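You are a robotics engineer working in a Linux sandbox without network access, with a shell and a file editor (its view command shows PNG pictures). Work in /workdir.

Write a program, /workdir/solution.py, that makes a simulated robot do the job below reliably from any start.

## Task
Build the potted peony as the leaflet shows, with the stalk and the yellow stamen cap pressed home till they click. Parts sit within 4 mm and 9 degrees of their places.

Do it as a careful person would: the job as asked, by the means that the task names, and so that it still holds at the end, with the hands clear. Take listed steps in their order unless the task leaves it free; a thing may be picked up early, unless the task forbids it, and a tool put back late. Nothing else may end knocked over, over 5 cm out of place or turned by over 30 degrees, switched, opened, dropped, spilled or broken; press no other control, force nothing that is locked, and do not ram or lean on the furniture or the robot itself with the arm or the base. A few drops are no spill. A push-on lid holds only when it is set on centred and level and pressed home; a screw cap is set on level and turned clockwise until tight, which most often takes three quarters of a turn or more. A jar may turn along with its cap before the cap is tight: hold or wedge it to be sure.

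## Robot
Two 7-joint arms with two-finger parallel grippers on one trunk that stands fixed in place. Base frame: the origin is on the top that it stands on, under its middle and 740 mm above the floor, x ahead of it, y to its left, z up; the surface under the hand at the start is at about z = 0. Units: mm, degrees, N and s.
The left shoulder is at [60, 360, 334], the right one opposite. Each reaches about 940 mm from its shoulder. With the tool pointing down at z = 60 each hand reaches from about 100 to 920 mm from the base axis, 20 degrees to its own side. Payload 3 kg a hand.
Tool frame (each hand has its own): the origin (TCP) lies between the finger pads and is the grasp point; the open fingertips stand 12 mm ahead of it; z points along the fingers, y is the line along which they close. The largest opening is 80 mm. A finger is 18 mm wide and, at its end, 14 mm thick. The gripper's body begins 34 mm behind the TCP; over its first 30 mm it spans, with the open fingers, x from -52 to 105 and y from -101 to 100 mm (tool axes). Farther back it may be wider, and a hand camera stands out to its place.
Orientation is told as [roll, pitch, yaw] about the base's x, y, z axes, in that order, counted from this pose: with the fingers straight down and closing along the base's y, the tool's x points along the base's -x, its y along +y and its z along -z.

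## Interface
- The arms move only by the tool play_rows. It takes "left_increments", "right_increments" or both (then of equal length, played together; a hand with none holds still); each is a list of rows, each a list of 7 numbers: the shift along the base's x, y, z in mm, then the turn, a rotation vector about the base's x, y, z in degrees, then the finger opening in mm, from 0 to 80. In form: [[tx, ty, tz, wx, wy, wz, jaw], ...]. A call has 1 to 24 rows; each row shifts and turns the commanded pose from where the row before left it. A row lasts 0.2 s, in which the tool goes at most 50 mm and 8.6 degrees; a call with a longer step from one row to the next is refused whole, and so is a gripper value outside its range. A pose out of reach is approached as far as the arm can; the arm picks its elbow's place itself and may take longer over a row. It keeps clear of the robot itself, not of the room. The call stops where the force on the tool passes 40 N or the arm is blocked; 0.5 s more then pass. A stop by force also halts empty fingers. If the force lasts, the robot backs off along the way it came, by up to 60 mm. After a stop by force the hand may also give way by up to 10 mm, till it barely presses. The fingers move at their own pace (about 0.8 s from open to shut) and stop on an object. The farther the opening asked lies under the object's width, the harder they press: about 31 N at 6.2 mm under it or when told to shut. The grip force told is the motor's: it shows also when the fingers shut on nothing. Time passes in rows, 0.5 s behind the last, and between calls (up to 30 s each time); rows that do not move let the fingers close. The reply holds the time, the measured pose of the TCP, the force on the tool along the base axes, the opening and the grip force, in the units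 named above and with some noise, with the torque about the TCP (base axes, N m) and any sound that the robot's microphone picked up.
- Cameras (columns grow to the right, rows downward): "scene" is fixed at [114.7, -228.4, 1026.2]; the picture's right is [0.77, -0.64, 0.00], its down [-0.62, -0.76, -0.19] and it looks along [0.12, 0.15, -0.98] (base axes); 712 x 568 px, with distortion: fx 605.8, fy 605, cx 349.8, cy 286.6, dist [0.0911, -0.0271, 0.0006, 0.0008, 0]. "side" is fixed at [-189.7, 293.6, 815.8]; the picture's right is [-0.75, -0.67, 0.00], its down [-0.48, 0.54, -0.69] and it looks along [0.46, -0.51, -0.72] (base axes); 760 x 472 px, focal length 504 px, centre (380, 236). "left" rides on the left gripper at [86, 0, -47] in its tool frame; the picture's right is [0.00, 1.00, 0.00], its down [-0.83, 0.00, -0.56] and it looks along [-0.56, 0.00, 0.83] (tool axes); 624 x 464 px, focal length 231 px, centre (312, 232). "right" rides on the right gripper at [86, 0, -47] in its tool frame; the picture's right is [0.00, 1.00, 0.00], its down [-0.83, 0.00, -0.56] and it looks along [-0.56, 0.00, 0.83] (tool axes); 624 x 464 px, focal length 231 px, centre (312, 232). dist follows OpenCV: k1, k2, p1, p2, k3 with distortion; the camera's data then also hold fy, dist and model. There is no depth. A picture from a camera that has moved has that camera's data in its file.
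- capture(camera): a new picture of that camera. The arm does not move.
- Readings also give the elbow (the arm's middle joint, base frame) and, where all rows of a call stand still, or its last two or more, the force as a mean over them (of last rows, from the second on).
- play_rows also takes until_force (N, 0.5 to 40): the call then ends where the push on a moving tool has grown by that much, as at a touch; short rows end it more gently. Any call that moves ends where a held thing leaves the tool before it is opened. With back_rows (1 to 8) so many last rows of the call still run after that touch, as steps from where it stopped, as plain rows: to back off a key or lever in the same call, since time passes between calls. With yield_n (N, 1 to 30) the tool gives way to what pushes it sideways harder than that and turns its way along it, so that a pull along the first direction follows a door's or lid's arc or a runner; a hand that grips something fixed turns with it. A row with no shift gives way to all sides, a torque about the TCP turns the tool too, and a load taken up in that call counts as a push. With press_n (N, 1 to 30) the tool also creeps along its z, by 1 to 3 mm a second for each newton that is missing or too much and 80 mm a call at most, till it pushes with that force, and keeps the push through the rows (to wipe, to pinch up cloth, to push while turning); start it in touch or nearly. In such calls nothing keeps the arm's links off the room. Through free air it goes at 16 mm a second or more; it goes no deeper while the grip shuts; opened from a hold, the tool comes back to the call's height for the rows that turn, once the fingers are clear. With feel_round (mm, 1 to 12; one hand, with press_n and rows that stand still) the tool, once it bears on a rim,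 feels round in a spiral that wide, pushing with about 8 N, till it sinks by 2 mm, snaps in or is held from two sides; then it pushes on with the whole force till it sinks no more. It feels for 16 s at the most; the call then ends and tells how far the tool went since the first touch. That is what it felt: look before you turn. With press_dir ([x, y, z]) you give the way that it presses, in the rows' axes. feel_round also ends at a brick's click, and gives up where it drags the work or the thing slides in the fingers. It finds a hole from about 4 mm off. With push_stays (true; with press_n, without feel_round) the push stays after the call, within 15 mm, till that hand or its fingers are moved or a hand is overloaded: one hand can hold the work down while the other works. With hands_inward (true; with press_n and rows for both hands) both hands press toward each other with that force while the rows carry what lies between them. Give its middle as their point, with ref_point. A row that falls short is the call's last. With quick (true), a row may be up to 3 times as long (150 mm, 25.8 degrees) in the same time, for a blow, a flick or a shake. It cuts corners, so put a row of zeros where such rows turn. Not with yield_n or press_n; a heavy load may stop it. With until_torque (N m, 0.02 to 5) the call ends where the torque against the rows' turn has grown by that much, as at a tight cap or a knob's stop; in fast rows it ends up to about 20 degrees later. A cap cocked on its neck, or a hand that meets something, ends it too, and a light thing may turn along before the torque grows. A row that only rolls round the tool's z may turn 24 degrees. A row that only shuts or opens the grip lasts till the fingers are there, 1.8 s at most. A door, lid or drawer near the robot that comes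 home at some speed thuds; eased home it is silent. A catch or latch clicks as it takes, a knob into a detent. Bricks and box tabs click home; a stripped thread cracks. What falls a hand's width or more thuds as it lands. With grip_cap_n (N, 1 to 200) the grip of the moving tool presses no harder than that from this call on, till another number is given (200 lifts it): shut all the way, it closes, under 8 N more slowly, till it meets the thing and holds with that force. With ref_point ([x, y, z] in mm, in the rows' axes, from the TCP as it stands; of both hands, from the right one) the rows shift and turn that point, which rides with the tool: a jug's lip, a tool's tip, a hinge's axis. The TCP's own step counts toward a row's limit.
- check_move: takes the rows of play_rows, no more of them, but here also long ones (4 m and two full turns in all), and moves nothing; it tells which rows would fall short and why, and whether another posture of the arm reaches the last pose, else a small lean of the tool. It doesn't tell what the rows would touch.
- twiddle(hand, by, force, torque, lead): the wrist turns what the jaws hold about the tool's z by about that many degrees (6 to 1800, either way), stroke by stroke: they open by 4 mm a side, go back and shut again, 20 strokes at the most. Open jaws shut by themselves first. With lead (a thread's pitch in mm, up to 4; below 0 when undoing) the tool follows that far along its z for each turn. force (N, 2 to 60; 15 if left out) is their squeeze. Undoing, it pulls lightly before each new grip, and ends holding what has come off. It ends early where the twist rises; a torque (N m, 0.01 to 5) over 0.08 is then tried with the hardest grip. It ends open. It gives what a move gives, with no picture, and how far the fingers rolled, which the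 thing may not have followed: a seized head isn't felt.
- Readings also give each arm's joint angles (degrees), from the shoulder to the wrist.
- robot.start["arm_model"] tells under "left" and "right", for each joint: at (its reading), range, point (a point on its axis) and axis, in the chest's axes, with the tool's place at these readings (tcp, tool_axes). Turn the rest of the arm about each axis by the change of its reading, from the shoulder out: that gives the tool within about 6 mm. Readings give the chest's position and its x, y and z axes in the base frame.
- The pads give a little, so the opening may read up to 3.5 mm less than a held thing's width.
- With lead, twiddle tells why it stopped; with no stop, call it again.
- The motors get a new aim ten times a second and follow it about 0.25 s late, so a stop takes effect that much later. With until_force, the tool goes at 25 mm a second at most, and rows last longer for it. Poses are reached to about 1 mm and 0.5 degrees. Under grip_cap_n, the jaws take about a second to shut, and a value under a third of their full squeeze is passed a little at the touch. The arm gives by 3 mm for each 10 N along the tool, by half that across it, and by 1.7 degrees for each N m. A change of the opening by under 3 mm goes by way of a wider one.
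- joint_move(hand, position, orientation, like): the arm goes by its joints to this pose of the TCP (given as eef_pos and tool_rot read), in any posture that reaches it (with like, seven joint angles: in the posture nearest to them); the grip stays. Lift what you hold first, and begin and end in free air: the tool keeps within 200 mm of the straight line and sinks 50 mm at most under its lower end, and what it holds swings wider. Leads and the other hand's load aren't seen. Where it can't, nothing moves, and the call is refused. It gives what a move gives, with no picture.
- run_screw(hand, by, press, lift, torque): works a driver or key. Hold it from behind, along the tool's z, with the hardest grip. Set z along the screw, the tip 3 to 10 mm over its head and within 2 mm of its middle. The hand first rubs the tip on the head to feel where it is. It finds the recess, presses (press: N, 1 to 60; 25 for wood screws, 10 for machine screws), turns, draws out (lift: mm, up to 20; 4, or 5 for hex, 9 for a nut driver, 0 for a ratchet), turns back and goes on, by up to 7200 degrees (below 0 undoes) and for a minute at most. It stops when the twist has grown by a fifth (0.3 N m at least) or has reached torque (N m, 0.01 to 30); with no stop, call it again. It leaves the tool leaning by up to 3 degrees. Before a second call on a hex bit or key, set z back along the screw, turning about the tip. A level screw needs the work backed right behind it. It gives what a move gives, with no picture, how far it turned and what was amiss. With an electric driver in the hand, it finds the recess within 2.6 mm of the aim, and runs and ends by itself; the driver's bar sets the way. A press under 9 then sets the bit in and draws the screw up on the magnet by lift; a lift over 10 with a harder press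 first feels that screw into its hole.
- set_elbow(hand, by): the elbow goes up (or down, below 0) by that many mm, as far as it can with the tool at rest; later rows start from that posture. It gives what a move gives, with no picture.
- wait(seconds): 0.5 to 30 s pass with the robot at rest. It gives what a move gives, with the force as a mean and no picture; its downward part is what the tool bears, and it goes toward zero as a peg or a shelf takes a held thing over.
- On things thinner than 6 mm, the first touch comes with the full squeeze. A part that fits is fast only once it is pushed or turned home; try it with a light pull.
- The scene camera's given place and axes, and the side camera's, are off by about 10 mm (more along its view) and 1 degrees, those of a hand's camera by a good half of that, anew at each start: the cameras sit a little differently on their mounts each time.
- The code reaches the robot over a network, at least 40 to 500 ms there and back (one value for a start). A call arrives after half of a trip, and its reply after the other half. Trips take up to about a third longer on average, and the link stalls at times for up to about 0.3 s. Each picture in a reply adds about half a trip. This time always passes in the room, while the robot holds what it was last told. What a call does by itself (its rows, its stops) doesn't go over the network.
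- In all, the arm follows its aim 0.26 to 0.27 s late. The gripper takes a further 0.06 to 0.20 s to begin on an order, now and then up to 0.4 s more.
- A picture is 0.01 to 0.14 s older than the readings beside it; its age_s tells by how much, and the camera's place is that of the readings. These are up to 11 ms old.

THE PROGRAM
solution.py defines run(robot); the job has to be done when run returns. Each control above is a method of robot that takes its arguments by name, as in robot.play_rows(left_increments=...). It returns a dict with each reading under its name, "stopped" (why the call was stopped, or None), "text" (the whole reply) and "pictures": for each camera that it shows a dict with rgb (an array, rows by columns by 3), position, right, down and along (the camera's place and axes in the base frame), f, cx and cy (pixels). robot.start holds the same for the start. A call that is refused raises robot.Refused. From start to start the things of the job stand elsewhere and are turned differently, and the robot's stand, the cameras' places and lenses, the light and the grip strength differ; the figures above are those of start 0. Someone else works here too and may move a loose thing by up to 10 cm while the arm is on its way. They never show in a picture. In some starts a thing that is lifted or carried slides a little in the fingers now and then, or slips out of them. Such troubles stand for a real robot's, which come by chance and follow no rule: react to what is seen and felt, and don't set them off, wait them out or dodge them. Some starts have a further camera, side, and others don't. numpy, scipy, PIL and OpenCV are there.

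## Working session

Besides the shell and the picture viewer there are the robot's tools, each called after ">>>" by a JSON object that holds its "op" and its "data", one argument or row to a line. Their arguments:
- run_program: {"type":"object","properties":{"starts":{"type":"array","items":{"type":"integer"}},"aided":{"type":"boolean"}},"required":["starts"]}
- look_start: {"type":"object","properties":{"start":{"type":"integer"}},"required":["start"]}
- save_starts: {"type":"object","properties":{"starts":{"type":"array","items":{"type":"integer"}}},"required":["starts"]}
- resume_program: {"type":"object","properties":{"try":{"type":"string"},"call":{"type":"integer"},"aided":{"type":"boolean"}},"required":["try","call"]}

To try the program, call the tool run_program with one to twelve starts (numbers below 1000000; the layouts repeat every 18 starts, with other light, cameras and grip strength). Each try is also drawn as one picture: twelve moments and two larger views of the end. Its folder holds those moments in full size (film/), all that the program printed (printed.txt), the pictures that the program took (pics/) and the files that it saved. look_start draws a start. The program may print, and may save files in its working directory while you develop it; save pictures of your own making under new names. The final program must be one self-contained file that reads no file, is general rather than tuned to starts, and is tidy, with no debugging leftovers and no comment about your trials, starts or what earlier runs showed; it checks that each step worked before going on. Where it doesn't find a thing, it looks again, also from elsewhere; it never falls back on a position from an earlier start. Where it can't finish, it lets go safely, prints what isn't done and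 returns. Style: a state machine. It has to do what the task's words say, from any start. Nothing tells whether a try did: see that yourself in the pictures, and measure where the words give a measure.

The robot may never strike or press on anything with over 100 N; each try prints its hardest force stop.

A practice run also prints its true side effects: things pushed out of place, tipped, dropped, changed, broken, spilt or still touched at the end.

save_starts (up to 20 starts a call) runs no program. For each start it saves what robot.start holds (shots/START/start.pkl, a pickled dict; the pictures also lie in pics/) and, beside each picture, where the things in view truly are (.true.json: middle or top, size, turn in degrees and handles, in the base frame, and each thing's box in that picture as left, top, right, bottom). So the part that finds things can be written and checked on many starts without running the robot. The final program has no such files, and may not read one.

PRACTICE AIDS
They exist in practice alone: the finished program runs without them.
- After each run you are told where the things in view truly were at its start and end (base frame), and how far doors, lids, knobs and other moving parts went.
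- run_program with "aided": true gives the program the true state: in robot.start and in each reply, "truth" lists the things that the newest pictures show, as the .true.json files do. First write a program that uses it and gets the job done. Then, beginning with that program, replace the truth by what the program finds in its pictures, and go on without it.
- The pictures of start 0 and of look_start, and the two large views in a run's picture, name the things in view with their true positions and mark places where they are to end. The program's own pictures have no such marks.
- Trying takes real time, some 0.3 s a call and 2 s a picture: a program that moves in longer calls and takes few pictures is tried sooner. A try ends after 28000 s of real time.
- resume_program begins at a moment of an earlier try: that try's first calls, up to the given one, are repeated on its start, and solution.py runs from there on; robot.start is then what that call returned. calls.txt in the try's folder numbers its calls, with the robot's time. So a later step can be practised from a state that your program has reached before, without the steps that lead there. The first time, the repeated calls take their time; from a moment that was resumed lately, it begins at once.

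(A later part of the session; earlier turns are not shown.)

```bash
cd /workdir && cat src/40_motion.py
```

```text
# ---------------------------------------------------------------------------------------------------- the room

MAT_HALF = np.array([145, 280])
MAT_TOP = 8
HOLDER = np.array([115, -250, 0])
PEGS = [(5, 85, 0), (85, 70, 0)]
SHIRTS = np.array([(-28, 318, 0), (205, 520, 41)])


def robot_stand():
    base = pose()
    return [cylinder(base, 54, 0, 47), Solid(pose(35 * Z), (30, 30, 35), 12), cylinder(base, 36, 0, 90),
            box(base, (-90, -30, 80), (73, 30, 113)), box(base, (-90, -37, 80), (0, 37, 137)), cylinder(base, 24, 0, 1200)]


def walls(mat):
    """The walls and the shelf, and the room behind the robot, which it does not see."""
    return [box(mat, (375, -FAR, 0), (FAR, FAR, FAR)), box(mat, (-FAR, -FAR, 0), (FAR, -635, FAR)),
            box(mat, (170, -FAR, 680), (FAR, FAR, FAR)), box(pose(), (-FAR, -FAR, 0), (-300, FAR, FAR))]


def leaflet_frame(mat):
    return mat @ pose((158, 0, 0)) @ turn(Y, 29.5)


def furniture(mat):
    """What stands round the mat: walls and shelf, the leaflet on its stand, the basket and the folded shirts."""
    return walls(mat) + [box(leaflet_frame(mat), (0, -214, 0), (16, 214, 313)),
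                         box(mat, (160, -214, 0), (375, 214, 9)), box(mat, (250, -175, 0), (375, 175, 160)),
                         box(mat, (300, -175, 0), (375, 175, 270)), Solid(mat @ pose((131, -480, 33)), (120, 120, 33), 15),
                         box(mat, *SHIRTS)]


def table_and_mat(mat):
    return [box(pose(), (-FAR, -FAR, -FAR), (FAR, FAR, 0)), box(mat, (*(-MAT_HALF - 2), 0), (*(MAT_HALF + 2), MAT_TOP)),
            cylinder(mat @ pose(HOLDER), 19, 0, 38)] + [cylinder(mat @ pose(peg), 6, 0, 24) for peg in PEGS]


def beyond_mat(mat, points):
    return (np.abs(apply(inverse(mat), points)[..., :2]) - MAT_HALF).max(-1)


def on_the_ground(mat, points):
    return points * [1, 1, 0] + np.multiply.outer(beyond_mat(mat, points) < 0, MAT_TOP * Z)


def level_under(mat, points):
    """About how high a part that lies at these points has its foot: on the mat or the table, or on the shirts."""
    on_shirts = (np.abs(apply(inverse(mat), points) - SHIRTS.mean(0)) < np.ptp(SHIRTS, axis=0) / 2)[..., :2].all(-1)
    return np.where(on_shirts, SHIRTS[1, 2], MAT_TOP / 2)


def unseen_parts(mat):
    """What to keep out of before the parts have been found."""
    return [box(mat, (-400, -500, 0), (300, 500, 100)), cylinder(mat @ pose(HOLDER), 40, 0, 235)]


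def unknown_room():
    """What to keep out of before the mat has been seen."""
    base = pose()
    return [box(base, (-FAR, -FAR, -FAR), (FAR, FAR, 0)), box(base, (250, -FAR, 0), (FAR, FAR, 270)),
            box(base, (690, -FAR, 0), (FAR, FAR, FAR)), box(base, (-FAR, -FAR, 0), (FAR, -540, FAR)),
            box(base, (485, -FAR, 680), (FAR, FAR, FAR))]


# ---------------------------------------------------------------------------------------------------- moving

ARM_ROOM = 10
TRAVEL_ROOM = 22
TIGHT_ROOM = 9
VIEW_ROOM = 20
SNUG = 0.5
SELF_ROOM = 18
BASE_ROOM = 33
TOUCH = 3.0
BUMP = 6.0
GIVE = np.array([0.15, 0.15, 0.4])
GENTLE_GRIP = 8.0
FULL_GRIP = 200.0
WIDE_OPEN = 80.0
OPEN_POSTURE = np.array([0, -30, 0, 120, 0, 80, 0.0])
BENDS = np.concatenate([reach * heading(np.arange(0, 360, 30), rise) for reach in (40, 75) for rise in (10, 40, 65)])


@dataclass
class Option:
    """A way to do something: the tool travels to the path's first pose, slides along it, and may go onward from there."""
    cost: float
    path: list
    opening: float = WIDE_OPEN
    onward: list = ()
    detail: object = None
    posture: np.ndarray = None


def along(path):
    """Poses on the straight lines through the path, after its first."""
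    return [between(a, b, share) for a, b in zip(path, path[1:]) for share in (1 / 3, 2 / 3, 1)]


class Planner:
    """Collision checks and plans for one arm, while all else stays where it is."""

    def __init__(self, arms, hand):
        self.arms, self.hand, self.arm, self.now = arms, hand, arms.kinematics[hand], arms.posture(hand)
        self.solids = Solids(arms.solids())
        self.robot = np.r_[np.r_[arms.spheres(OTHER[hand]), arms.claimed[OTHER[hand]]] + [0, 0, 0, 6], arms.bases]

    def hand_gaps(self, tools, spheres, solids):
        """The least room that spheres on the tool have to the solids, the bases and the other arm, for each tool pose."""
        centres = riding(np.asarray(tools), spheres)
        return np.minimum(solids.clearances(centres, spheres[:, 3]),
                          sphere_clearances(self.robot, centres, spheres[:, 3]))

    def gaps(self, postures, on_tool, solids):
        """The least room that the arm has to the solids, the other arm and itself, for each posture."""
        centres, radii, links = self.arm.body(postures, on_tool)
        moving = links >= 2
        room = [solids.clearances(centres[:, moving], radii[moving] + ARM_ROOM * (links[moving] < 7)),
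                sphere_clearances(self.robot, centres[:, moving], radii[moving])]
        for near, far, least in ((links <= 2, links >= 6, self.arms.self_room[self.hand]), (links <= 2, links == 5, 10),
                                 (links == 5, links == 8, -12)):
            room.append(3 * (least_gaps(centres, radii, near, far) - least))
        return np.min(room, 0)

    def glide(self, posture, path, opening, solids):
        """The postures in which the bare hand slides along the path, or None where it cannot."""
        passed = self.arm.follow(posture, along(path))
        return passed if passed is not None and self.gaps(passed, hand_balls(opening), solids).min() >= SNUG else None

    def bends(self, near, opening, load, solids):
        """Poses with some room, from which the bare hand can slide to this one, and get back with its load."""
        tools = np.tile(near, (5, len(BENDS), 1, 1))
        tools[..., :3, 3] += np.multiply.outer([0.1, 0.25, 0.5, 0.75, 1], BENDS)
        passed = np.concatenate(tools)
        carried = riding(passed, load), load[:, 3]
        gaps = np.min([self.hand_gaps(passed, hand_balls(opening), self.solids), solids.clearances(*carried) + 4,
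                       sphere_clearances(self.arms.bases, *carried) + BASE_ROOM + 4], 0).reshape(5, -1)
        return tools[-1, (gaps.min(0) > SNUG) & (gaps[-1] > 10)]

    def posture_costs(self, postures):
        travel = np.abs(postures - self.now) @ JOINT_LEVERS / 160
        return travel + 1.5 * np.maximum(0, 18 - self.arm.slack(postures)) + np.abs(postures[:, 2]) / 10

    def with_posture(self, option, solids):
        """The option with the best posture to start it in, or None."""
        loaded, bare = self.arms.on_tool(self.hand, option.opening), hand_balls(option.opening)
        goal, steps = option.path[-1], along([*option.path, *option.onward])
        room = self.hand_gaps(steps, bare, solids).min() if steps else PLENTY
        if room < SNUG or self.hand_gaps(option.path[:1], loaded, self.solids)[0] < (5 if steps else VIEW_ROOM):
            return None
        postures = self.arm.solutions(goal)
        if not len(postures):
            return None
        postures = postures[np.argsort(self.posture_costs(postures))[:60]]
        gaps = self.gaps(postures, bare, solids) if steps else self.gaps(postures, loaded, self.solids)
        costs = option.cost + self.posture_costs(postures) + 0.5 * np.maximum(0, 32 - gaps) + 3 * max(0, 6 - room)
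        for k in [k for k in np.argsort(costs) if gaps[k] > (SNUG if steps else 12)][:15:3]:
            if not steps:
                return replace(option, cost=costs[k], posture=postures[k])
            back = self.glide(postures[k], option.path[::-1], option.opening, solids)
            if back is None or self.gaps(back[-1], loaded, self.solids)[0] < 4:
                continue
            on = self.glide(postures[k], [goal, *option.onward], option.opening, solids) if option.onward else back
            if on is not None:
                cramped = max(0, 12 - self.arm.slack(np.r_[back, on]).min())
                return replace(option, cost=costs[k] + 1.5 * cramped, posture=back[-1])
        return None

    def feasible(self, options, solids):
        """The options that the arm can carry out, each with its posture, the likely ones first."""
        starts, goals = [np.reshape([o.path[k] for o in options], (-1, 4, 4)) for k in (0, -1)]
        likeness = (starts[:, :3, :3] * self.arms.tool(self.hand)[:3, :3]).sum((1, 2))
        order = np.argsort([o.cost for o in options] + np.degrees(np.arccos(np.clip(likeness / 2 - 0.5, -1, 1))) / 18)
        bulk = np.r_[PALM_BALLS, CAMERA_BALLS, WRIST_BALLS]
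        for first in range(0, len(order), 40):
            batch = order[first:first + 40]
            free = (self.hand_gaps(starts[batch], bulk, self.solids) > 5) & (self.hand_gaps(goals[batch], bulk, solids) > 0)
            yield from filter(None, (self.with_posture(options[k], solids) for k in batch[free]))

    def way_into_the_open(self, posture, on_tool):
        """Postures, each a small step on from the one before, that have more and more room."""
        way, room = [posture], self.gaps(posture, on_tool, self.solids)[0]
        for _ in range(10):
            steps = self.arms.random.normal(size=(60, 7)) * (8 + max(room, 0) / 2) / JOINT_LEVERS
            tried = np.clip(way[-1] + steps, self.arm.low + 4, self.arm.high - 4)
            gaps = self.gaps(tried, on_tool, self.solids)
            if gaps.max() > room:
                way, room = way + [tried[gaps.argmax()]], gaps.max()
            if room > PLENTY - 3:
                break
        return way

    def route(self, goal):
        """Postures that lead to the goal with straight joint moves: two trees grow from the ends till they meet."""
        on_tool, ends, random = self.arms.on_tool(self.hand), [self.now, goal], self.arms.random
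        trail = self.arms.trail[self.hand][::-1]
        narrows = np.array(ends + trail)
        least = np.maximum(self.gaps(narrows, on_tool, self.solids) - 2, [-FAR] * 2 + [4] * len(trail))

        def farthest(start, target):
            """How far the straight way from the start to the target is free, as a share of it."""
            shares = np.linspace(0, 1, int(np.abs(target - start) @ JOINT_LEVERS / 24) + 2)
            for first in range(1, len(shares), 24):
                passed = start + shares[first:first + 24, None] * (target - start)
                need = (least + 0.03 * np.abs(passed[:, None] - narrows) @ JOINT_LEVERS).min(1)
                tight = self.gaps(passed, on_tool, self.solids) < np.minimum(need, room)
                if tight.any():
                    return shares[first + tight.argmax() - 1]
            return 1

        def grow(tree, target, way=None):
            """Adds a branch toward the target to the tree, a list of ways from its root; tells whether it got there."""
            way = way or min(tree, key=lambda w: np.square((w[-1] - target) * JOINT_LEVERS).sum())
            share = farthest(way[-1], target)
            if share > 0:
                tree.append(way + [way[-1] + (share if share == 1 else 0.8 * share) * (target - way[-1])])
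            return share == 1

        room = TRAVEL_ROOM
        if farthest(*ends) == 1:
            return [goal]
        trees = [[[end]] for end in ends]
        for tree, end in zip(trees, ends):
            for posture in self.way_into_the_open(end, on_tool)[1:]:
                grow(tree, posture)
        for count in range(220):
            tree, other = trees[count % 2], trees[1 - count % 2]
            if count == 30:
                tree.append([self.now])
                all(grow(tree, posture, tree[-1]) for posture in trail)
            elif count == 70:
                room = TIGHT_ROOM
            if grow(other, tree[-1][-1]):
                way, route = trees[0][-1] + trees[1][-1][::-1], [self.now]
                while len(way) > 1:
                    way = way[next(k for k in range(len(way) - 1, 0, -1) if k == 1 or farthest(way[0], way[k]) == 1):]
                    route.append(way[0])
                return route[1:]
            about = other[random.integers(len(other))][-1] * 0.7 + 0.3 * random.choice([*ends, OPEN_POSTURE])
            spread = random.uniform(8, 35) * np.array([1, 1, 1, 1, 1.5, 1.2, 1.5])
            tried = np.clip(about + random.normal(size=(12, 7)) * spread, self.arm.low + 6, self.arm.high - 6)
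            grow(other, tried[self.gaps(tried, on_tool, self.solids).argmax()])
        return None


class Arms:
    """Both arms: their readings, what stands round them, and their motion."""

    def __init__(self, robot):
        self.robot = robot
        self.reply = robot.start
        self.kinematics = {hand: Kinematics(hand, robot.start) for hand in HANDS}
        self.bases = np.concatenate([moved_balls(arm.foot, arm.link_balls[0]) + [0, 0, 0, BASE_ROOM]
                                     for arm in self.kinematics.values()])
        self.jaws = dict.fromkeys(HANDS, WIDE_OPEN)
        self.mount_error = dict.fromkeys(HANDS, pose())
        self.load = dict.fromkeys(HANDS, np.zeros((0, 4)))
        self.claimed = dict.fromkeys(HANDS, np.zeros((0, 4)))
        self.trail = {hand: [] for hand in HANDS}
        self.self_room = dict.fromkeys(HANDS, SELF_ROOM)
        self.out_of_reach = {hand: [] for hand in HANDS}
        self.whim = 0.0
        self.room = unknown_room()
        self.things = {}
        self.way_out = {hand: [] for hand in HANDS}
        self.clicked = self.popped = False
        self.random = np.random.default_rng(0)

    # readings

    def posture(self, hand):
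        return np.array(self.reply[hand + "_joint angles"], float)

    def tool(self, hand):
        return tool_pose(self.reply[hand + "_eef_pos"], self.reply[hand + "_tool_rot"])

    def opening(self, hand):
        return self.reply[hand + "_opening"]

    def note(self, reply):
        self.reply, heard = reply, str(reply.get("heard") or "")
        self.clicked |= "snap" in heard or "click" in heard
        self.popped |= "pop" in heard
        return reply["stopped"]

    def spheres(self, hand, loaded=True):
        on_tool = self.on_tool(hand) if loaded else hand_balls(self.opening(hand))
        centres, radii, _ = self.kinematics[hand].body(self.posture(hand), on_tool)
        return np.c_[centres[0], radii]

    def claim(self, hand, path):
        """Keeps the other arm out of the room that this one will need along the path; None gives the room back."""
        passed = self.kinematics[hand].follow(self.posture(hand), along(path)) if path else None
        self.claimed[hand] = np.zeros((0, 4))
        if passed is not None:
            centres, radii, _ = self.kinematics[hand].body(passed[1::2], self.on_tool(hand))
            self.claimed[hand] = np.concatenate([np.c_[c, radii] for c in centres])

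    def on_tool(self, hand, opening=None):
        """Spheres for the hand on its way: with its load, and with no gap between the fingers."""
        opening = self.opening(hand) if opening is None else opening
        gap = [balls((0, -opening / 3, z), (0, opening / 3, z), 3, 12) for z in (0, -20)]
        return np.concatenate([hand_balls(opening), self.load[hand]] + gap)

    def capture(self, hand):
        tool = self.tool(hand)
        fingers = moved_balls(tool, finger_balls(self.opening(hand)))
        blockers = np.r_[fingers, self.spheres(OTHER[hand], loaded=False)]
        picture = Picture(hand, self.robot.capture(camera=hand)["pictures"][hand], self.mount_error[hand], tool, blockers)
        dbg_picture(picture)  #DBG
        return picture

    # planning

    def solids(self, ignore=()):
        return self.room + robot_stand() + [s for name, shape in self.things.items() if name not in ignore for s in shape]

    def standing_round(self, ignore):
        """All solids but the first two, which are the table and the mat."""
        return Solids(self.solids(ignore)[2:])

    def start_afresh(self):
        """Drops what the setbacks of one step have taught."""
        self.self_room = dict.fromkeys(HANDS, SELF_ROOM)
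        self.out_of_reach = {hand: [] for hand in HANDS}
        self.whim = 0.0

    def can_slide(self, hand, path, opening):
        return Planner(self, hand).glide(self.posture(hand), path, opening, Solids(self.solids())) is not None

    def ranked(self, hand, options, ignore=(), enough=10):
        """Some options that the arm can carry out, each with its posture, the best first.

        The things to ignore count at the first pose only, and so does the load.
        """
        options = [replace(o, cost=o.cost + self.whim * self.random.random()) for o in options
                   if not any(alike(p, missed) for missed in self.out_of_reach[hand] for p in o.path)]
        found = Planner(self, hand).feasible(options, Solids(self.solids(ignore)))
        return sorted(itertools.islice(found, enough), key=lambda o: o.cost)

    # motion

    def joint_move(self, hand, goal):
        """A straight joint move, in halves where the tool would swing wide or the robot finds it too long."""
        start = self.posture(hand)
        way = self.kinematics[hand].frames(np.linspace(start, goal, 12))[:, -1, :3, 3]
        swing = np.linalg.norm(way - np.linspace(way[0], way[-1], 12), axis=1).max()
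        if swing < 110 and min(way[0, 2], way[-1, 2]) - way[:, 2].min() < 25:
            if self.go_to_posture(hand, goal):
                return
            if np.abs(goal - start) @ JOINT_LEVERS < 250:
                self.beware_of(hand, goal)
                raise Refusal("the robot refuses the move")
        self.joint_move(hand, (start + goal) / 2)
        self.joint_move(hand, goal)

    def beware_of(self, hand, posture):
        """Where the robot balks at a tightly folded posture, asks for more room between hand and shoulder than it has."""
        centres, radii, links = self.kinematics[hand].body(posture, hand_balls(self.opening(hand)))
        room = least_gaps(centres, radii, links <= 2, links >= 6)[0]
        dbg("  beware", hand, room)  #DBG
        if room < PLENTY:
            self.self_room[hand] = max(self.self_room[hand], room + 6)

    def go_to_posture(self, hand, goal):
        """Tells whether the robot made the move."""
        arm = self.kinematics[hand]
        tool = arm.tool(goal)
        _state["from"] = self.posture(hand)  #DBG
        try:
            stopped = self.note(self.robot.joint_move(
                hand=hand, position=tool[:3, 3].tolist(), orientation=tool_angles(tool).tolist(), like=goal.tolist()))
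        except self.robot.Refused:
            dbg_joints(hand, goal, self.posture(hand), True)  #DBG
            return False
        dbg_joints(hand, goal, self.posture(hand))  #DBG
        if stopped:
            raise Setback(f"the {hand} arm was stopped on its way: {stopped}")
        if np.linalg.norm(arm.elbow(self.posture(hand)) - arm.elbow(goal)) > 40:
            raise Refusal("the arm took another posture")
        return True

    def travel(self, hand, options):
        """Takes an arm to the start of the first of the ranked options that it can get to."""
        cut_off = []
        for option in options:
            if len(cut_off) >= 4 or any(np.abs(option.posture - p) @ JOINT_LEVERS < 400 for p in cut_off):
                continue
            route = Planner(self, hand).route(option.posture)
            if route is None:
                dbg("no route")  #DBG
                cut_off.append(option.posture)
                continue
            try:
                for posture in route:
                    self.trail[hand].append(self.posture(hand))
                    self.joint_move(hand, posture)
            except Refusal:
                cut_off.append(option.posture)
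                continue
            return option
        if options: dbg("  options", len(options), hand)  #DBG
        raise Refusal("no free way for the arm")

    def rows(self, hand, steps, **limits):
        """Plays steps of shift and turn, with the jaws as last told; tells why they were stopped."""
        rows = [[*map(float, step), self.jaws[hand]] for step in steps]
        for first in range(0, len(rows), 24):
            if self.note(self.robot.play_rows(**{hand + "_increments": rows[first:first + 24]}, **limits)):
                break
        dbg_slid(self, hand)  #DBG
        return self.reply["stopped"]

    def slide(self, hand, goal, pace=15.0, **limits):
        """Moves the tool in a straight line, by so many mm a row."""
        shift, twist = difference(self.tool(hand), goal)
        count = int(max(np.linalg.norm(shift) / pace, np.linalg.norm(twist) / 5)) + 1
        dbg_slide(self, hand, goal)  #DBG
        stopped = self.rows(hand, [np.r_[shift, twist] / count] * count, **limits)
        if "out of reach" in self.reply["text"]:
            self.beware_of(hand, self.posture(hand))
            self.out_of_reach[hand].append(goal)
        return stopped

    def settle(self, hand, goal):
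        """Slides to the goal and takes out what is left of the distance."""
        for _ in range(3):
            stopped = self.slide(hand, goal, 5, until_force=BUMP)
            if stopped:
                raise Setback(f"the {hand} hand was stopped: {stopped}")
            shift, twist = difference(self.tool(hand), goal)
            if np.linalg.norm(shift) < 0.45 and np.linalg.norm(twist) < 0.4:
                return
        if np.linalg.norm(shift) > 2:
            raise Setback(f"the {hand} hand fell short")

    def draw_back(self, hand):
        while self.way_out[hand]:
            if self.slide(hand, self.way_out[hand].pop(0), 10):
                raise Setback(f"the {hand} hand was stopped as it drew back")

    def rest(self, hand, count=1):
        return self.rows(hand, [np.zeros(6)] * count)

    def set_jaws(self, hand, opening):
        if opening != self.jaws[hand] or opening > self.opening(hand) + 2:
            self.jaws[hand] = float(opening)
            self.rest(hand)

    def shut(self, hand, grip):
        """Shuts the fingers; for a shallow grip gently, and with their tips pressed down as far as they go."""
        limits = dict(grip_cap_n=GENTLE_GRIP, press_n=TOUCH) if grip.shallow else dict(grip_cap_n=FULL_GRIP)
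        rows = [[0.0] * 6 + [jaws] for jaws in [self.jaws[hand]] * 5 * grip.shallow + [0.0, 0.0]]
        self.jaws[hand] = 0.0
        self.note(self.robot.play_rows(**{hand + "_increments": rows}, **limits))
        self.rest(hand)
        force = np.array(self.reply[hand + "_force"])
        if np.linalg.norm(force) > BUMP:
            # A part that has swung between the fingers bears on the ground: the hand gives way.
            dbg("  gives way", force)  #DBG
            self.slide(hand, shifted(self.tool(hand), np.clip(force * GIVE, -8, 8)), 2)

    def go_home(self, hand):
        homes = [Option(k, [tool_pose((x, SIDE[hand] * y, z), (0, 0, 0))])
                 for k, (x, y, z) in enumerate([(360, 370, 400), (400, 330, 420), (420, 380, 380)])]
        if all(np.linalg.norm(self.tool(hand)[:3, 3] - home.path[0][:3, 3]) > 5 for home in homes):
            self.travel(hand, self.ranked(hand, homes))
        self.trail[hand].clear()
        if not len(self.load[hand]):
            self.set_jaws(hand, WIDE_OPEN)

    def park(self, hand):
        """Takes the arm out of the way; where the other one bars its way, that one goes first."""
        try:
            self.go_home(hand)
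        except Refusal:
            self.go_home(OTHER[hand])
            self.go_home(hand)

    def look(self, hand, views):
        """Takes a picture from the first of the ranked views that the arm can get to."""
        self.travel(hand, views)
        self.rest(hand)
        return self.capture(hand)
```

```bash
cd /workdir && sed -n 1,400p src/60_builder.py
```

```text
# ---------------------------------------------------------------------------------------------------- the job

HOVER = 62
APPROACH = 50
NEAR = 27
LIFT = 58
DEPTHS = (35, 25, 18, 13, 9.5, 7, 5)
PUSH_GAP = 4
PRESS = 14.0
HARD_PRESS = 25.0
TRIES = 10


def mouth_height(kind):
    """How high over the pot's bottom the part's foot meets what it goes into or onto."""
    return SOCKET_MOUTH if kind is STALK else TIP_HEIGHT


def threading(cost, name, frame, grip, depth):
    """The way from over the plant to where the part is threaded so deep, and on to where the hand is drawn back."""
    mouth = mouth_height(PARTS[name])
    over, threaded = [frame @ pose((mouth + height) * Z) @ grip.held for height in (HOVER, -depth)]
    return Option(cost, [over, threaded], grip.opening, [threaded @ pose(-APPROACH * Z)])


def threading_depths(name):
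    room = mouth_height(PARTS[name]) - seat_height(name)
    deepest = SLEEVE.length / 2 + 1 if PARTS[name] is SLEEVE else room
    return [room] if name == "stalk" else [depth for depth in DEPTHS if depth <= deepest]


def meetings(hand, grip):
    """Ways for the hand to hold a part out in the air, with its top turned to the other hand."""
    options = []
    for x, z, swerve, rise, spin in itertools.product((400, 450, 500), (400, 450), (-20, 0, 20), (0, 25), range(0, 360, 30)):
        place = with_axis(pose((x, 0, z)), heading(-SIDE[hand] * (90 + swerve), rise)) @ turn(Z, float(spin))
        cost = abs(x - 450) / 10 + (z - 400) / 10 + abs(swerve) / 5
        options.append(Option(cost, [place @ grip.held @ pose(-APPROACH * Z), place @ grip.held], grip.opening))
    return options


def on_its_tips(tool):
    """The tool pose shifted so that the shut fingers stand on the origin."""
    fingers = moved_balls(tool, finger_balls(0.0))
    return shifted(tool, -apply(tool, FINGERTIP * Z) * [1, 1, 0] - (fingers[:, 2] - fingers[:, 3]).min() * Z)


SLANTS = np.array([on_its_tips(turn(Z, azimuth) @ turn(Y, float(lean)) @ pose(rotation=DOWN) @ turn(Z, roll))
                   for lean in (15, 25, 33, 45, 58) for azimuth in np.arange(0, 360, 22.5)
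                   for roll in np.arange(0, 360, 45.0)])


def share_in_sight(eye, points, blockers):
    rays = points - eye
    return np.mean(free_ranges(eye, unit(rays), blockers) > np.linalg.norm(rays, axis=1))


class Builder:
    """The state machine: each state is a method that returns the next one, or raises a Setback."""

    def __init__(self, robot):
        self.arms = Arms(robot)
        self.todo = list(PARTS)
        self.early = []
        self.mat = None
        self.casts = {}
        self.places = {}
        self.hand = HANDS[0]
        self.grip = None
        self.putting_back = None
        self.released = False
        self.presses = 0
        self.setbacks = 0

    def run(self):
        state = self.get_bearings
        while state:
            try:
                dbg_state(self, state)  #DBG
                state = state()
            except Setback as setback:
                print(f"{self.name if self.todo else 'At the end'}: {setback}")
                state = self.recover

    # what is known

    @property
    def name(self):
        """The part in work: one that is dealt with early, else the leaflet's next."""
        return (self.early + self.todo)[0]

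    @property
    def kind(self):
        return PARTS[self.name]

    @property
    def plant(self):
        return self.places["pot"]

    @property
    def built(self):
        return [name for name in PARTS if name not in self.todo]

    def remember(self, name, place, slop=0.0):
        self.places[name], self.arms.things[name] = place, PARTS[name].solids(place, slop)

    def forget(self, name):
        self.places.pop(name, None)
        self.arms.things.pop(name, None)

    def move_plant(self, found, height):
        """Shifts the plant so that its axis, at this height, lies where that of the found pose does."""
        shift = apply(found, height * Z) - apply(self.plant, height * Z)
        for name in self.built:
            self.remember(name, shifted(self.places[name], shift))

    def take_stock(self, pictures, names):
        """Finds these loose parts anew in the pictures, the large ones first; the part in work is a twin's last."""
        for name in names:
            self.forget(name)
        maps, ground = {}, ground_grid(self.mat)
        for name in sorted(names, key=lambda n: (n != "pot", -PARTS[n].radius - PARTS[n].length / 8, n == self.name)):
            kind = PARTS[name]
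            height = 64 if kind is POT else 6 if kind is STALK else 24 if kind.colour in ("pale", "pink") else 14
            if height not in maps:
                screens = [moved_balls(self.places[n], PARTS[n].spheres()) + [0, 0, 0, 3]
                           for n in {"pot", *self.built} if n in self.places]
                maps[height] = colour_maps(pictures, self.casts, ground + height * Z,
                                           np.concatenate([np.zeros((0, 4))] + screens))
            taken = furniture(self.mat) + robot_stand() + [cylinder(self.mat @ pose(HOLDER), 28, 0, 100)]
            taken += [s for n, p in self.places.items() for s in PARTS[n].solids(p, 8)]
            place = spot(kind, maps[height], ground, taken + [box(self.mat, SHIRTS[0], SHIRTS[1] + FAR * Z)])
            if place is None and name == self.name and self.setbacks % 3:
                # The shirts come last, since their printed flowers have the colours of parts.
                place = spot(kind, maps[height], ground, taken)
            if kind is STALK and place is None:
                self.remember(name, self.mat @ pose(HOLDER + MAT_TOP * Z), 12)
            elif kind is STALK:
                self.remember(name, on_its_side(kind, place[:3, 3] + 6 * Z, azimuth_of(place[:3, 0])), 7)
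            elif place is not None:
                self.remember(name, place, 7)

    def holds_part(self):
        return self.grip is not None and self.grip.fits(self.arms.opening(self.hand))

    def check_hold(self):
        if not self.holds_part():
            raise Setback(f"it is not in the fingers, which read {self.arms.opening(self.hand)} mm")

    def hold(self, grip):
        self.grip = grip
        self.arms.load[self.hand] = moved_balls(inverse(grip.held), self.kind.spheres())

    def let_go(self):
        self.arms.set_jaws(self.hand, self.grip.opening)
        self.arms.load[self.hand], self.grip = np.zeros((0, 4)), None

    def hands_from(self, first):
        """Both hands, one after the other, each with the other one parked; after some setbacks, the other way round."""
        for hand in (first, OTHER[first])[::1 if self.setbacks % 6 < 3 else -1]:
            self.arms.park(OTHER[hand])
            yield hand

    # looking

    def look_round(self, hands, views):
        pictures = []
        for hand in hands:
            self.arms.park(OTHER[hand])
            for options in survey_views(hand, self.mat, views):
                ranked = self.arms.ranked(hand, options)
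                if ranked:
                    pictures.append(self.arms.look(hand, ranked))
        return pictures

    def look_again(self, hand, pictures, eyes, marks):
        """The pictures and one more of the marks, from an eye that lies well apart from theirs."""
        views = views_from(apart_from(pictures, marks[0], eyes), marks)
        return pictures + [self.arms.look(hand, self.arms.ranked(hand, views))]

    def look_twice(self, hand, eyes, marks):
        return self.look_again(hand, self.look_again(hand, [], eyes, marks), eyes, marks)

    def free_eyes(self, frame, elevations, ignore):
        solids = Solids(self.arms.solids(ignore))
        return [(cost, eye) for cost, eye in eyes_round(frame, elevations) if line_is_free(eye, frame[:3, 3], solids)]

    def look_closely(self, hand, frame, elevations, ignore):
        return self.look_twice(hand, self.free_eyes(frame, elevations, ignore), [frame[:3, 3]])

    def look_along(self, place):
        """A picture that looks onto one end of a lying part as squarely as there is room for."""
        centre = self.kind.middle(place)
        eyes = [(cost + 150 * max(0, 0.8 - abs(unit(eye - centre) @ place[:3, 2])), eye)
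                for cost, eye in self.free_eyes(pose(centre), (28, 36, 44, 55), [self.name])]
        return self.look_again(self.hand, [], eyes, [centre])

    def in_hand(self, pictures):
        """The pose of the held part, which may have slid or swung, by the last picture and any other; or None."""
        shape, tool, from_tool = self.held_shape(), self.arms.tool(self.hand), inverse(self.grip.held)
        pivot, gripped = shape.core.points[0, 2], tool @ from_tool
        swing = min(12, 900 / (np.linalg.norm(apply(from_tool, pivot * Z)) + 1))
        for steps, other in itertools.product((np.arange(-3, 4), np.r_[-7:-3, 4:8]), pictures[:-1]):
            swung, pair = tool @ turn(Y, swing * steps) @ from_tool, [other, pictures[-1]]
            found = shape.fit(pair, np.concatenate([turned_about(p, pivot, leanings(12, 12)) for p in swung]), (12, 12, 12))
            if found is None:
                continue
            if self.kind in (SLEEVE, CAP) and angle_between(found[:3, 2], gripped[:3, 2]) < 8:
                # So short a part shows its axis less well than the fingers set it.
                middle = pose(self.kind.length / 2 * Z)
                return refine(shape.whole, pair, with_axis(found @ middle, gripped[:3, 2]) @ inverse(middle), 0.3)
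            return found
        return None

    # ways to take and to put

    def taking(self, place, grip, tool, far):
        """The way to the tool pose for the grip, from the far pose; an upright stalk is drawn up out of its hole."""
        onward = [shifted(tool, LIFT * place[:3, 2])] if self.kind is STALK and not lies(place) else []
        return Option(grip.cost + angle_between(tool[:3, 2], -Z) / 4, [far, tool @ pose(-NEAR * Z), tool],
                      grip.opening, onward, grip)

    def takings(self, hand, place, grips=None, enough=10):
        """Ways for the hand to take the part from this place, with these grips or with any."""
        solids, body, options = Solids(self.arms.solids([self.name])), moved_balls(place, self.kind.spheres()), []
        for grip in grips_at(self.kind, place) if grips is None else grips:
            tool = place @ grip.taken
            option = self.taking(place, grip, tool, tool @ pose(-APPROACH * Z))
            if option.onward or solids.clearances(body[:, :3] - APPROACH * tool[:3, 2], body[:, 3]) > 0:
                options.append(option)
        return self.arms.ranked(hand, options, [self.name], enough)

    def cramped_takings(self, hand, place):
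        """Ways to take the part where there is little room: with the grips varied a bit, and a bend in the way in."""
        planner, solids, random = Planner(self.arms, hand), Solids(self.arms.solids([self.name])), self.arms.random
        grips, middle, tried = grips_at(self.kind, place), pose(self.kind.middle(place)), []
        twists = (0, -20, 20, -40, 40) if lies(place) and self.kind is not STALK else (0,)
        count = 4000 // len(grips) // len(twists) + 8
        for grip, twist in itertools.product(grips, twists):
            opening = (2 * grip.opening + grip.width + abs(twist)) / 3
            grip = replace(grip, cost=grip.cost + abs(twist), opening=opening)
            spins, tweaks = turn(Z, twist + random.uniform(-8, 8, count)), turn(Y, random.uniform(-4, 4, count))
            tweaks[:, 2, 3] = random.uniform(-3.5, 0, count)
            tools, hand_at = middle @ spins @ inverse(middle) @ place @ grip.taken @ tweaks, hand_balls(grip.opening)
            rooms = np.minimum(*[planner.hand_gaps(tools @ pose(-back * Z), np.r_[hand_at, WRIST_BALLS], solids)
                                 for back in (0, NEAR)])
            merits = np.minimum(rooms, 6) + tweaks[:, 2, 3] / 2
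            tried += [(merits[k], replace(grip, held=grip.held @ tweaks[k]), tools[k])
                      for k in np.argsort(-merits)[:3] if rooms[k] > SNUG]
        options = []
        for _, grip, tool in sorted(tried, key=lambda t: t[1].cost - 5 * t[0])[:80]:
            load = moved_balls(inverse(grip.held), self.kind.spheres())
            fars = random.permutation(planner.bends(tool @ pose(-NEAR * Z), grip.opening, load, solids))
            options += [self.taking(place, grip, tool, far) for far in fars[:5]]
        return self.arms.ranked(hand, options, [self.name])

    def good_takings(self, hand, place, grips=None):
        """The best few ways to take the part in which it can also be threaded."""
        if self.early or overturned(place):
            return []
        good = (option for option in self.takings(hand, place, grips, 16) if self.threadings(hand, option.detail, 1))
        return list(itertools.islice(good, 3))

    def righting_takings(self, hand, place):
        """Ways to take a part that lies, or stands on its head, in which it can be put down more upright."""
        grips = [grip for grip in grips_at(self.kind, place) if tilt_of(place) > 60
                 and any(tilt_of(attitude) < tilt_of(place) - 45 for _, attitude in attitudes(self.kind, grip))]
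        return self.takings(hand, place, grips, 4)

    def stays_in_reach(self, places):
        """Whether the part could be taken from each of these places when the plant has grown up to it."""
        if np.linalg.norm(self.kind.middle(places[0]) - self.plant[:3, 3]) > 200 + self.kind.radius:
            return True
        for hand in HANDS:
            self.arms.park(hand)
        things = self.arms.things
        self.arms.things = things | {name: [cylinder(self.plant, PARTS[name].radius + 4, seat_height(name),
                                                     seat_height(name) + max(PARTS[name].length, 30))]
                                     for name in self.todo[:self.todo.index(self.name)]}
        in_reach = all(any(len(self.takings(hand, place, enough=2)) == 2 for hand in HANDS) for place in places)
        self.arms.things = things
        return in_reach

    def spins(self):
        """How the part may be turned on the plant: the small spray's leaves go between those of the large one."""
        if self.kind is not SMALL_SPRAY:
            return np.arange(0, 360, 15.0)
        return azimuth_of((inverse(self.plant) @ self.places["large leaf spray"])[:3, 0]) + np.array([60, 180, 300])

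    def held_shape(self):
        return STALK_FOOT if self.kind is STALK else self.kind.shape

    def threadings(self, hand, grip, enough=10):
        """Ways to thread the part that leave it in sight from the other hand's side."""
        azimuths = np.arange(0, 360, 15)
        core, holder = self.held_shape().core.points, moved_balls(grip.held, hand_balls(grip.width))
        eyes = core.mean(0) + 125 * heading(azimuths, self.kind.sight[1])
        roomy = (cdist(eyes, holder[:, :3]) - holder[:, 3]).min(1) > 45
        sight = np.array([share_in_sight(eye, core, holder) for eye in eyes]) * roomy
        options = []
        for spin in self.spins():
            frame = self.plant @ turn(Z, spin)
            facing = np.maximum(0, heading(azimuths + azimuth_of(frame[:3, 0])) @ (-SIDE[hand] * Y)) ** 2
            for k, depth in enumerate(threading_depths(self.name)):
                options.append(threading(8 * k - 40 * facing @ sight / facing.sum(), self.name, frame, grip, depth))
        return self.arms.ranked(hand, options, enough=enough)

    def free_spots(self):
        """Places on the mat or the table that have room for the part, each with a cost, the best first."""
        radius = self.kind.radius
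        grid = np.stack(np.meshgrid(np.arange(-245, 130, 25), np.arange(-400, 401, 25), [0]), -1).reshape(-1, 3)
        spots = on_the_ground(self.mat, apply(self.mat, grid))
        room = self.elbow_room(spots)
        shade = np.maximum(0, 180 + radius - np.linalg.norm(spots - self.plant[:3, 3], axis=1))
        costs = np.linalg.norm(spots - [360, 140 * SIDE[self.hand], 0], axis=1) / 12 + (shade - room) / 2
        from_shoulders = cdist(spots[:, :2], [arm.shoulder[:2] for arm in self.arms.kinematics.values()]).min(1)
        off_the_edge = np.abs(beyond_mat(self.mat, spots)) > radius + 20
        fit = (room > 15) & off_the_edge & (from_shoulders > 250) & (spots[:, 0] > 170)
        return [(costs[k] + 50, spots[k]) for k in np.argsort(costs) if fit[k]]

    def puttings(self):
        """Ways to put the held part down: upright if that can be done, or else where it was."""
        options = [self.putting_back]
        for (cost, spot), spin, (extra, attitude) in itertools.product(
                self.free_spots()[:30], np.arange(0, 360, 30.0), attitudes(self.kind, self.grip)):
            place = pose(spot) @ turn(Z, spin) @ attitude
            tool = place @ self.grip.held
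            options.append(Option(cost + extra, [shifted(tool, LIFT * Z), shifted(tool, 10 * Z), tool], self.grip.opening,
                                  [tool @ pose(-APPROACH * Z)], place))
        return self.arms.ranked(self.hand, list(filter(None, options)), enough=24)

    def moves_with(self, name):
        return self.built if name in self.built else [name]

    def elbow_room(self, spots):
        """How far these spots on the ground lie from the arms' bases and from all that stands round the part in work."""
        points, reach = spots[:, None] + 20 * Z, self.kind.radius + 60.0
        return 60 + np.minimum(self.arms.standing_round([self.name]).clearances(points, reach),
                               sphere_clearances(self.arms.bases, points, reach))

    def free_tracks(self, name):
        """Shifts of this thing over free and level ground, each with a cost, that give the part in work more room."""
        kind, part = PARTS[name], self.kind.middle(self.places[self.name])
        foot, lengths = on_the_ground(self.mat, kind.middle(self.places[name])), np.arange(0, 46 if kind is POT else 91, 5)
        others = self.arms.standing_round(self.moves_with(name))
        for direction in heading(np.arange(0, 360, 15)):
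            track = foot + np.outer(lengths, direction)
            room = others.clearances(track[:, None] + 20 * Z, kind.radius + 5.0)
            from_edge = np.abs(beyond_mat(self.mat, track))
            free = np.cumprod((room >= min(room[0] - 0.5, 12)) & (from_edge >= min(from_edge[0], kind.radius, 30) - 0.5))
            apart = self.elbow_room(track) if name == self.name else np.linalg.norm(track - part, axis=1)
            gains = np.minimum(free * (apart - apart[0]), 50)
            if gains.max() > 12:
                yield lengths[gains.argmax()] / 4 - gains.max(), track[gains.argmax()] - foot

    def pushings(self, name):
        """Ways to push this thing along one of its free tracks with the shut fingertips."""
        kind, fingers, hand, options = PARTS[name], finger_balls(0.0), hand_balls(0.0), []
        middle = on_the_ground(self.mat, kind.middle(self.places[name])) + min(kind.height / 2 - 4, 22) * Z
        thing, everything = Solids(self.arms.things[name]), Solids(self.arms.solids())
        for cost, way in self.free_tracks(name):
            tools = SLANTS[SLANTS[:, :3, 2] @ unit(way) > 0]
            tools[:, :3, 3] += middle - (kind.radius + 40) * unit(way)
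            gaps = thing.clearances(riding(tools, fingers), fingers[:, 3])
            tools[:, :3, 3] += np.outer(gaps - PUSH_GAP, unit(way))
            for start in tools[everything.clearances(riding(tools, hand), hand[:, 3]) > PUSH_GAP - 1]:
                path = [start @ pose(-APPROACH * Z), start, shifted(start, way + PUSH_GAP * unit(way))]
                options.append(Option(cost + angle_between(start[:3, 2], unit(way) - 1.5 * Z) / 3, path, 0.0, detail=way))
        return options

    def push(self, name, options):
        """Pushes this thing in the best of these ways that either hand has room for; tells whether there was one."""
        arms, moving = self.arms, self.moves_with(name)
        for self.hand in self.hands_from(self.hand):
            planner = Planner(arms, self.hand)
            ranked = [option for option in arms.ranked(self.hand, options, moving, 24)
                      if planner.glide(option.posture, option.path[:2], option.opening, planner.solids) is not None]
            if ranked:
                arms.set_jaws(self.hand, max(option.opening for option in ranked))
                option = arms.travel(self.hand, ranked)
                arms.set_jaws(self.hand, option.opening)
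                far, near, end = option.path
                arms.way_out[self.hand] = [far]
                arms.settle(self.hand, near)
                arms.way_out[self.hand] = [near, far]
                arms.slide(self.hand, end, 4, until_force=PRESS)
                dbg("  pushed", name, option.detail, difference(end, arms.tool(self.hand))[0], arms.reply[self.hand + "_force"])  #DBG
                way = option.detail + difference(end, arms.tool(self.hand))[0] * [1, 1, 0]
                for other in moving:
                    self.remember(other, shifted(self.places[other], way), 0 if other in self.built else 10)
                arms.draw_back(self.hand)
                self.setbacks += 1
                return True
        return False

    def put_down(self, options):
        arms, hand = self.arms, self.hand
        option = arms.travel(hand, options)
        far, near, down = option.path
        arms.way_out[hand] = [far]
```

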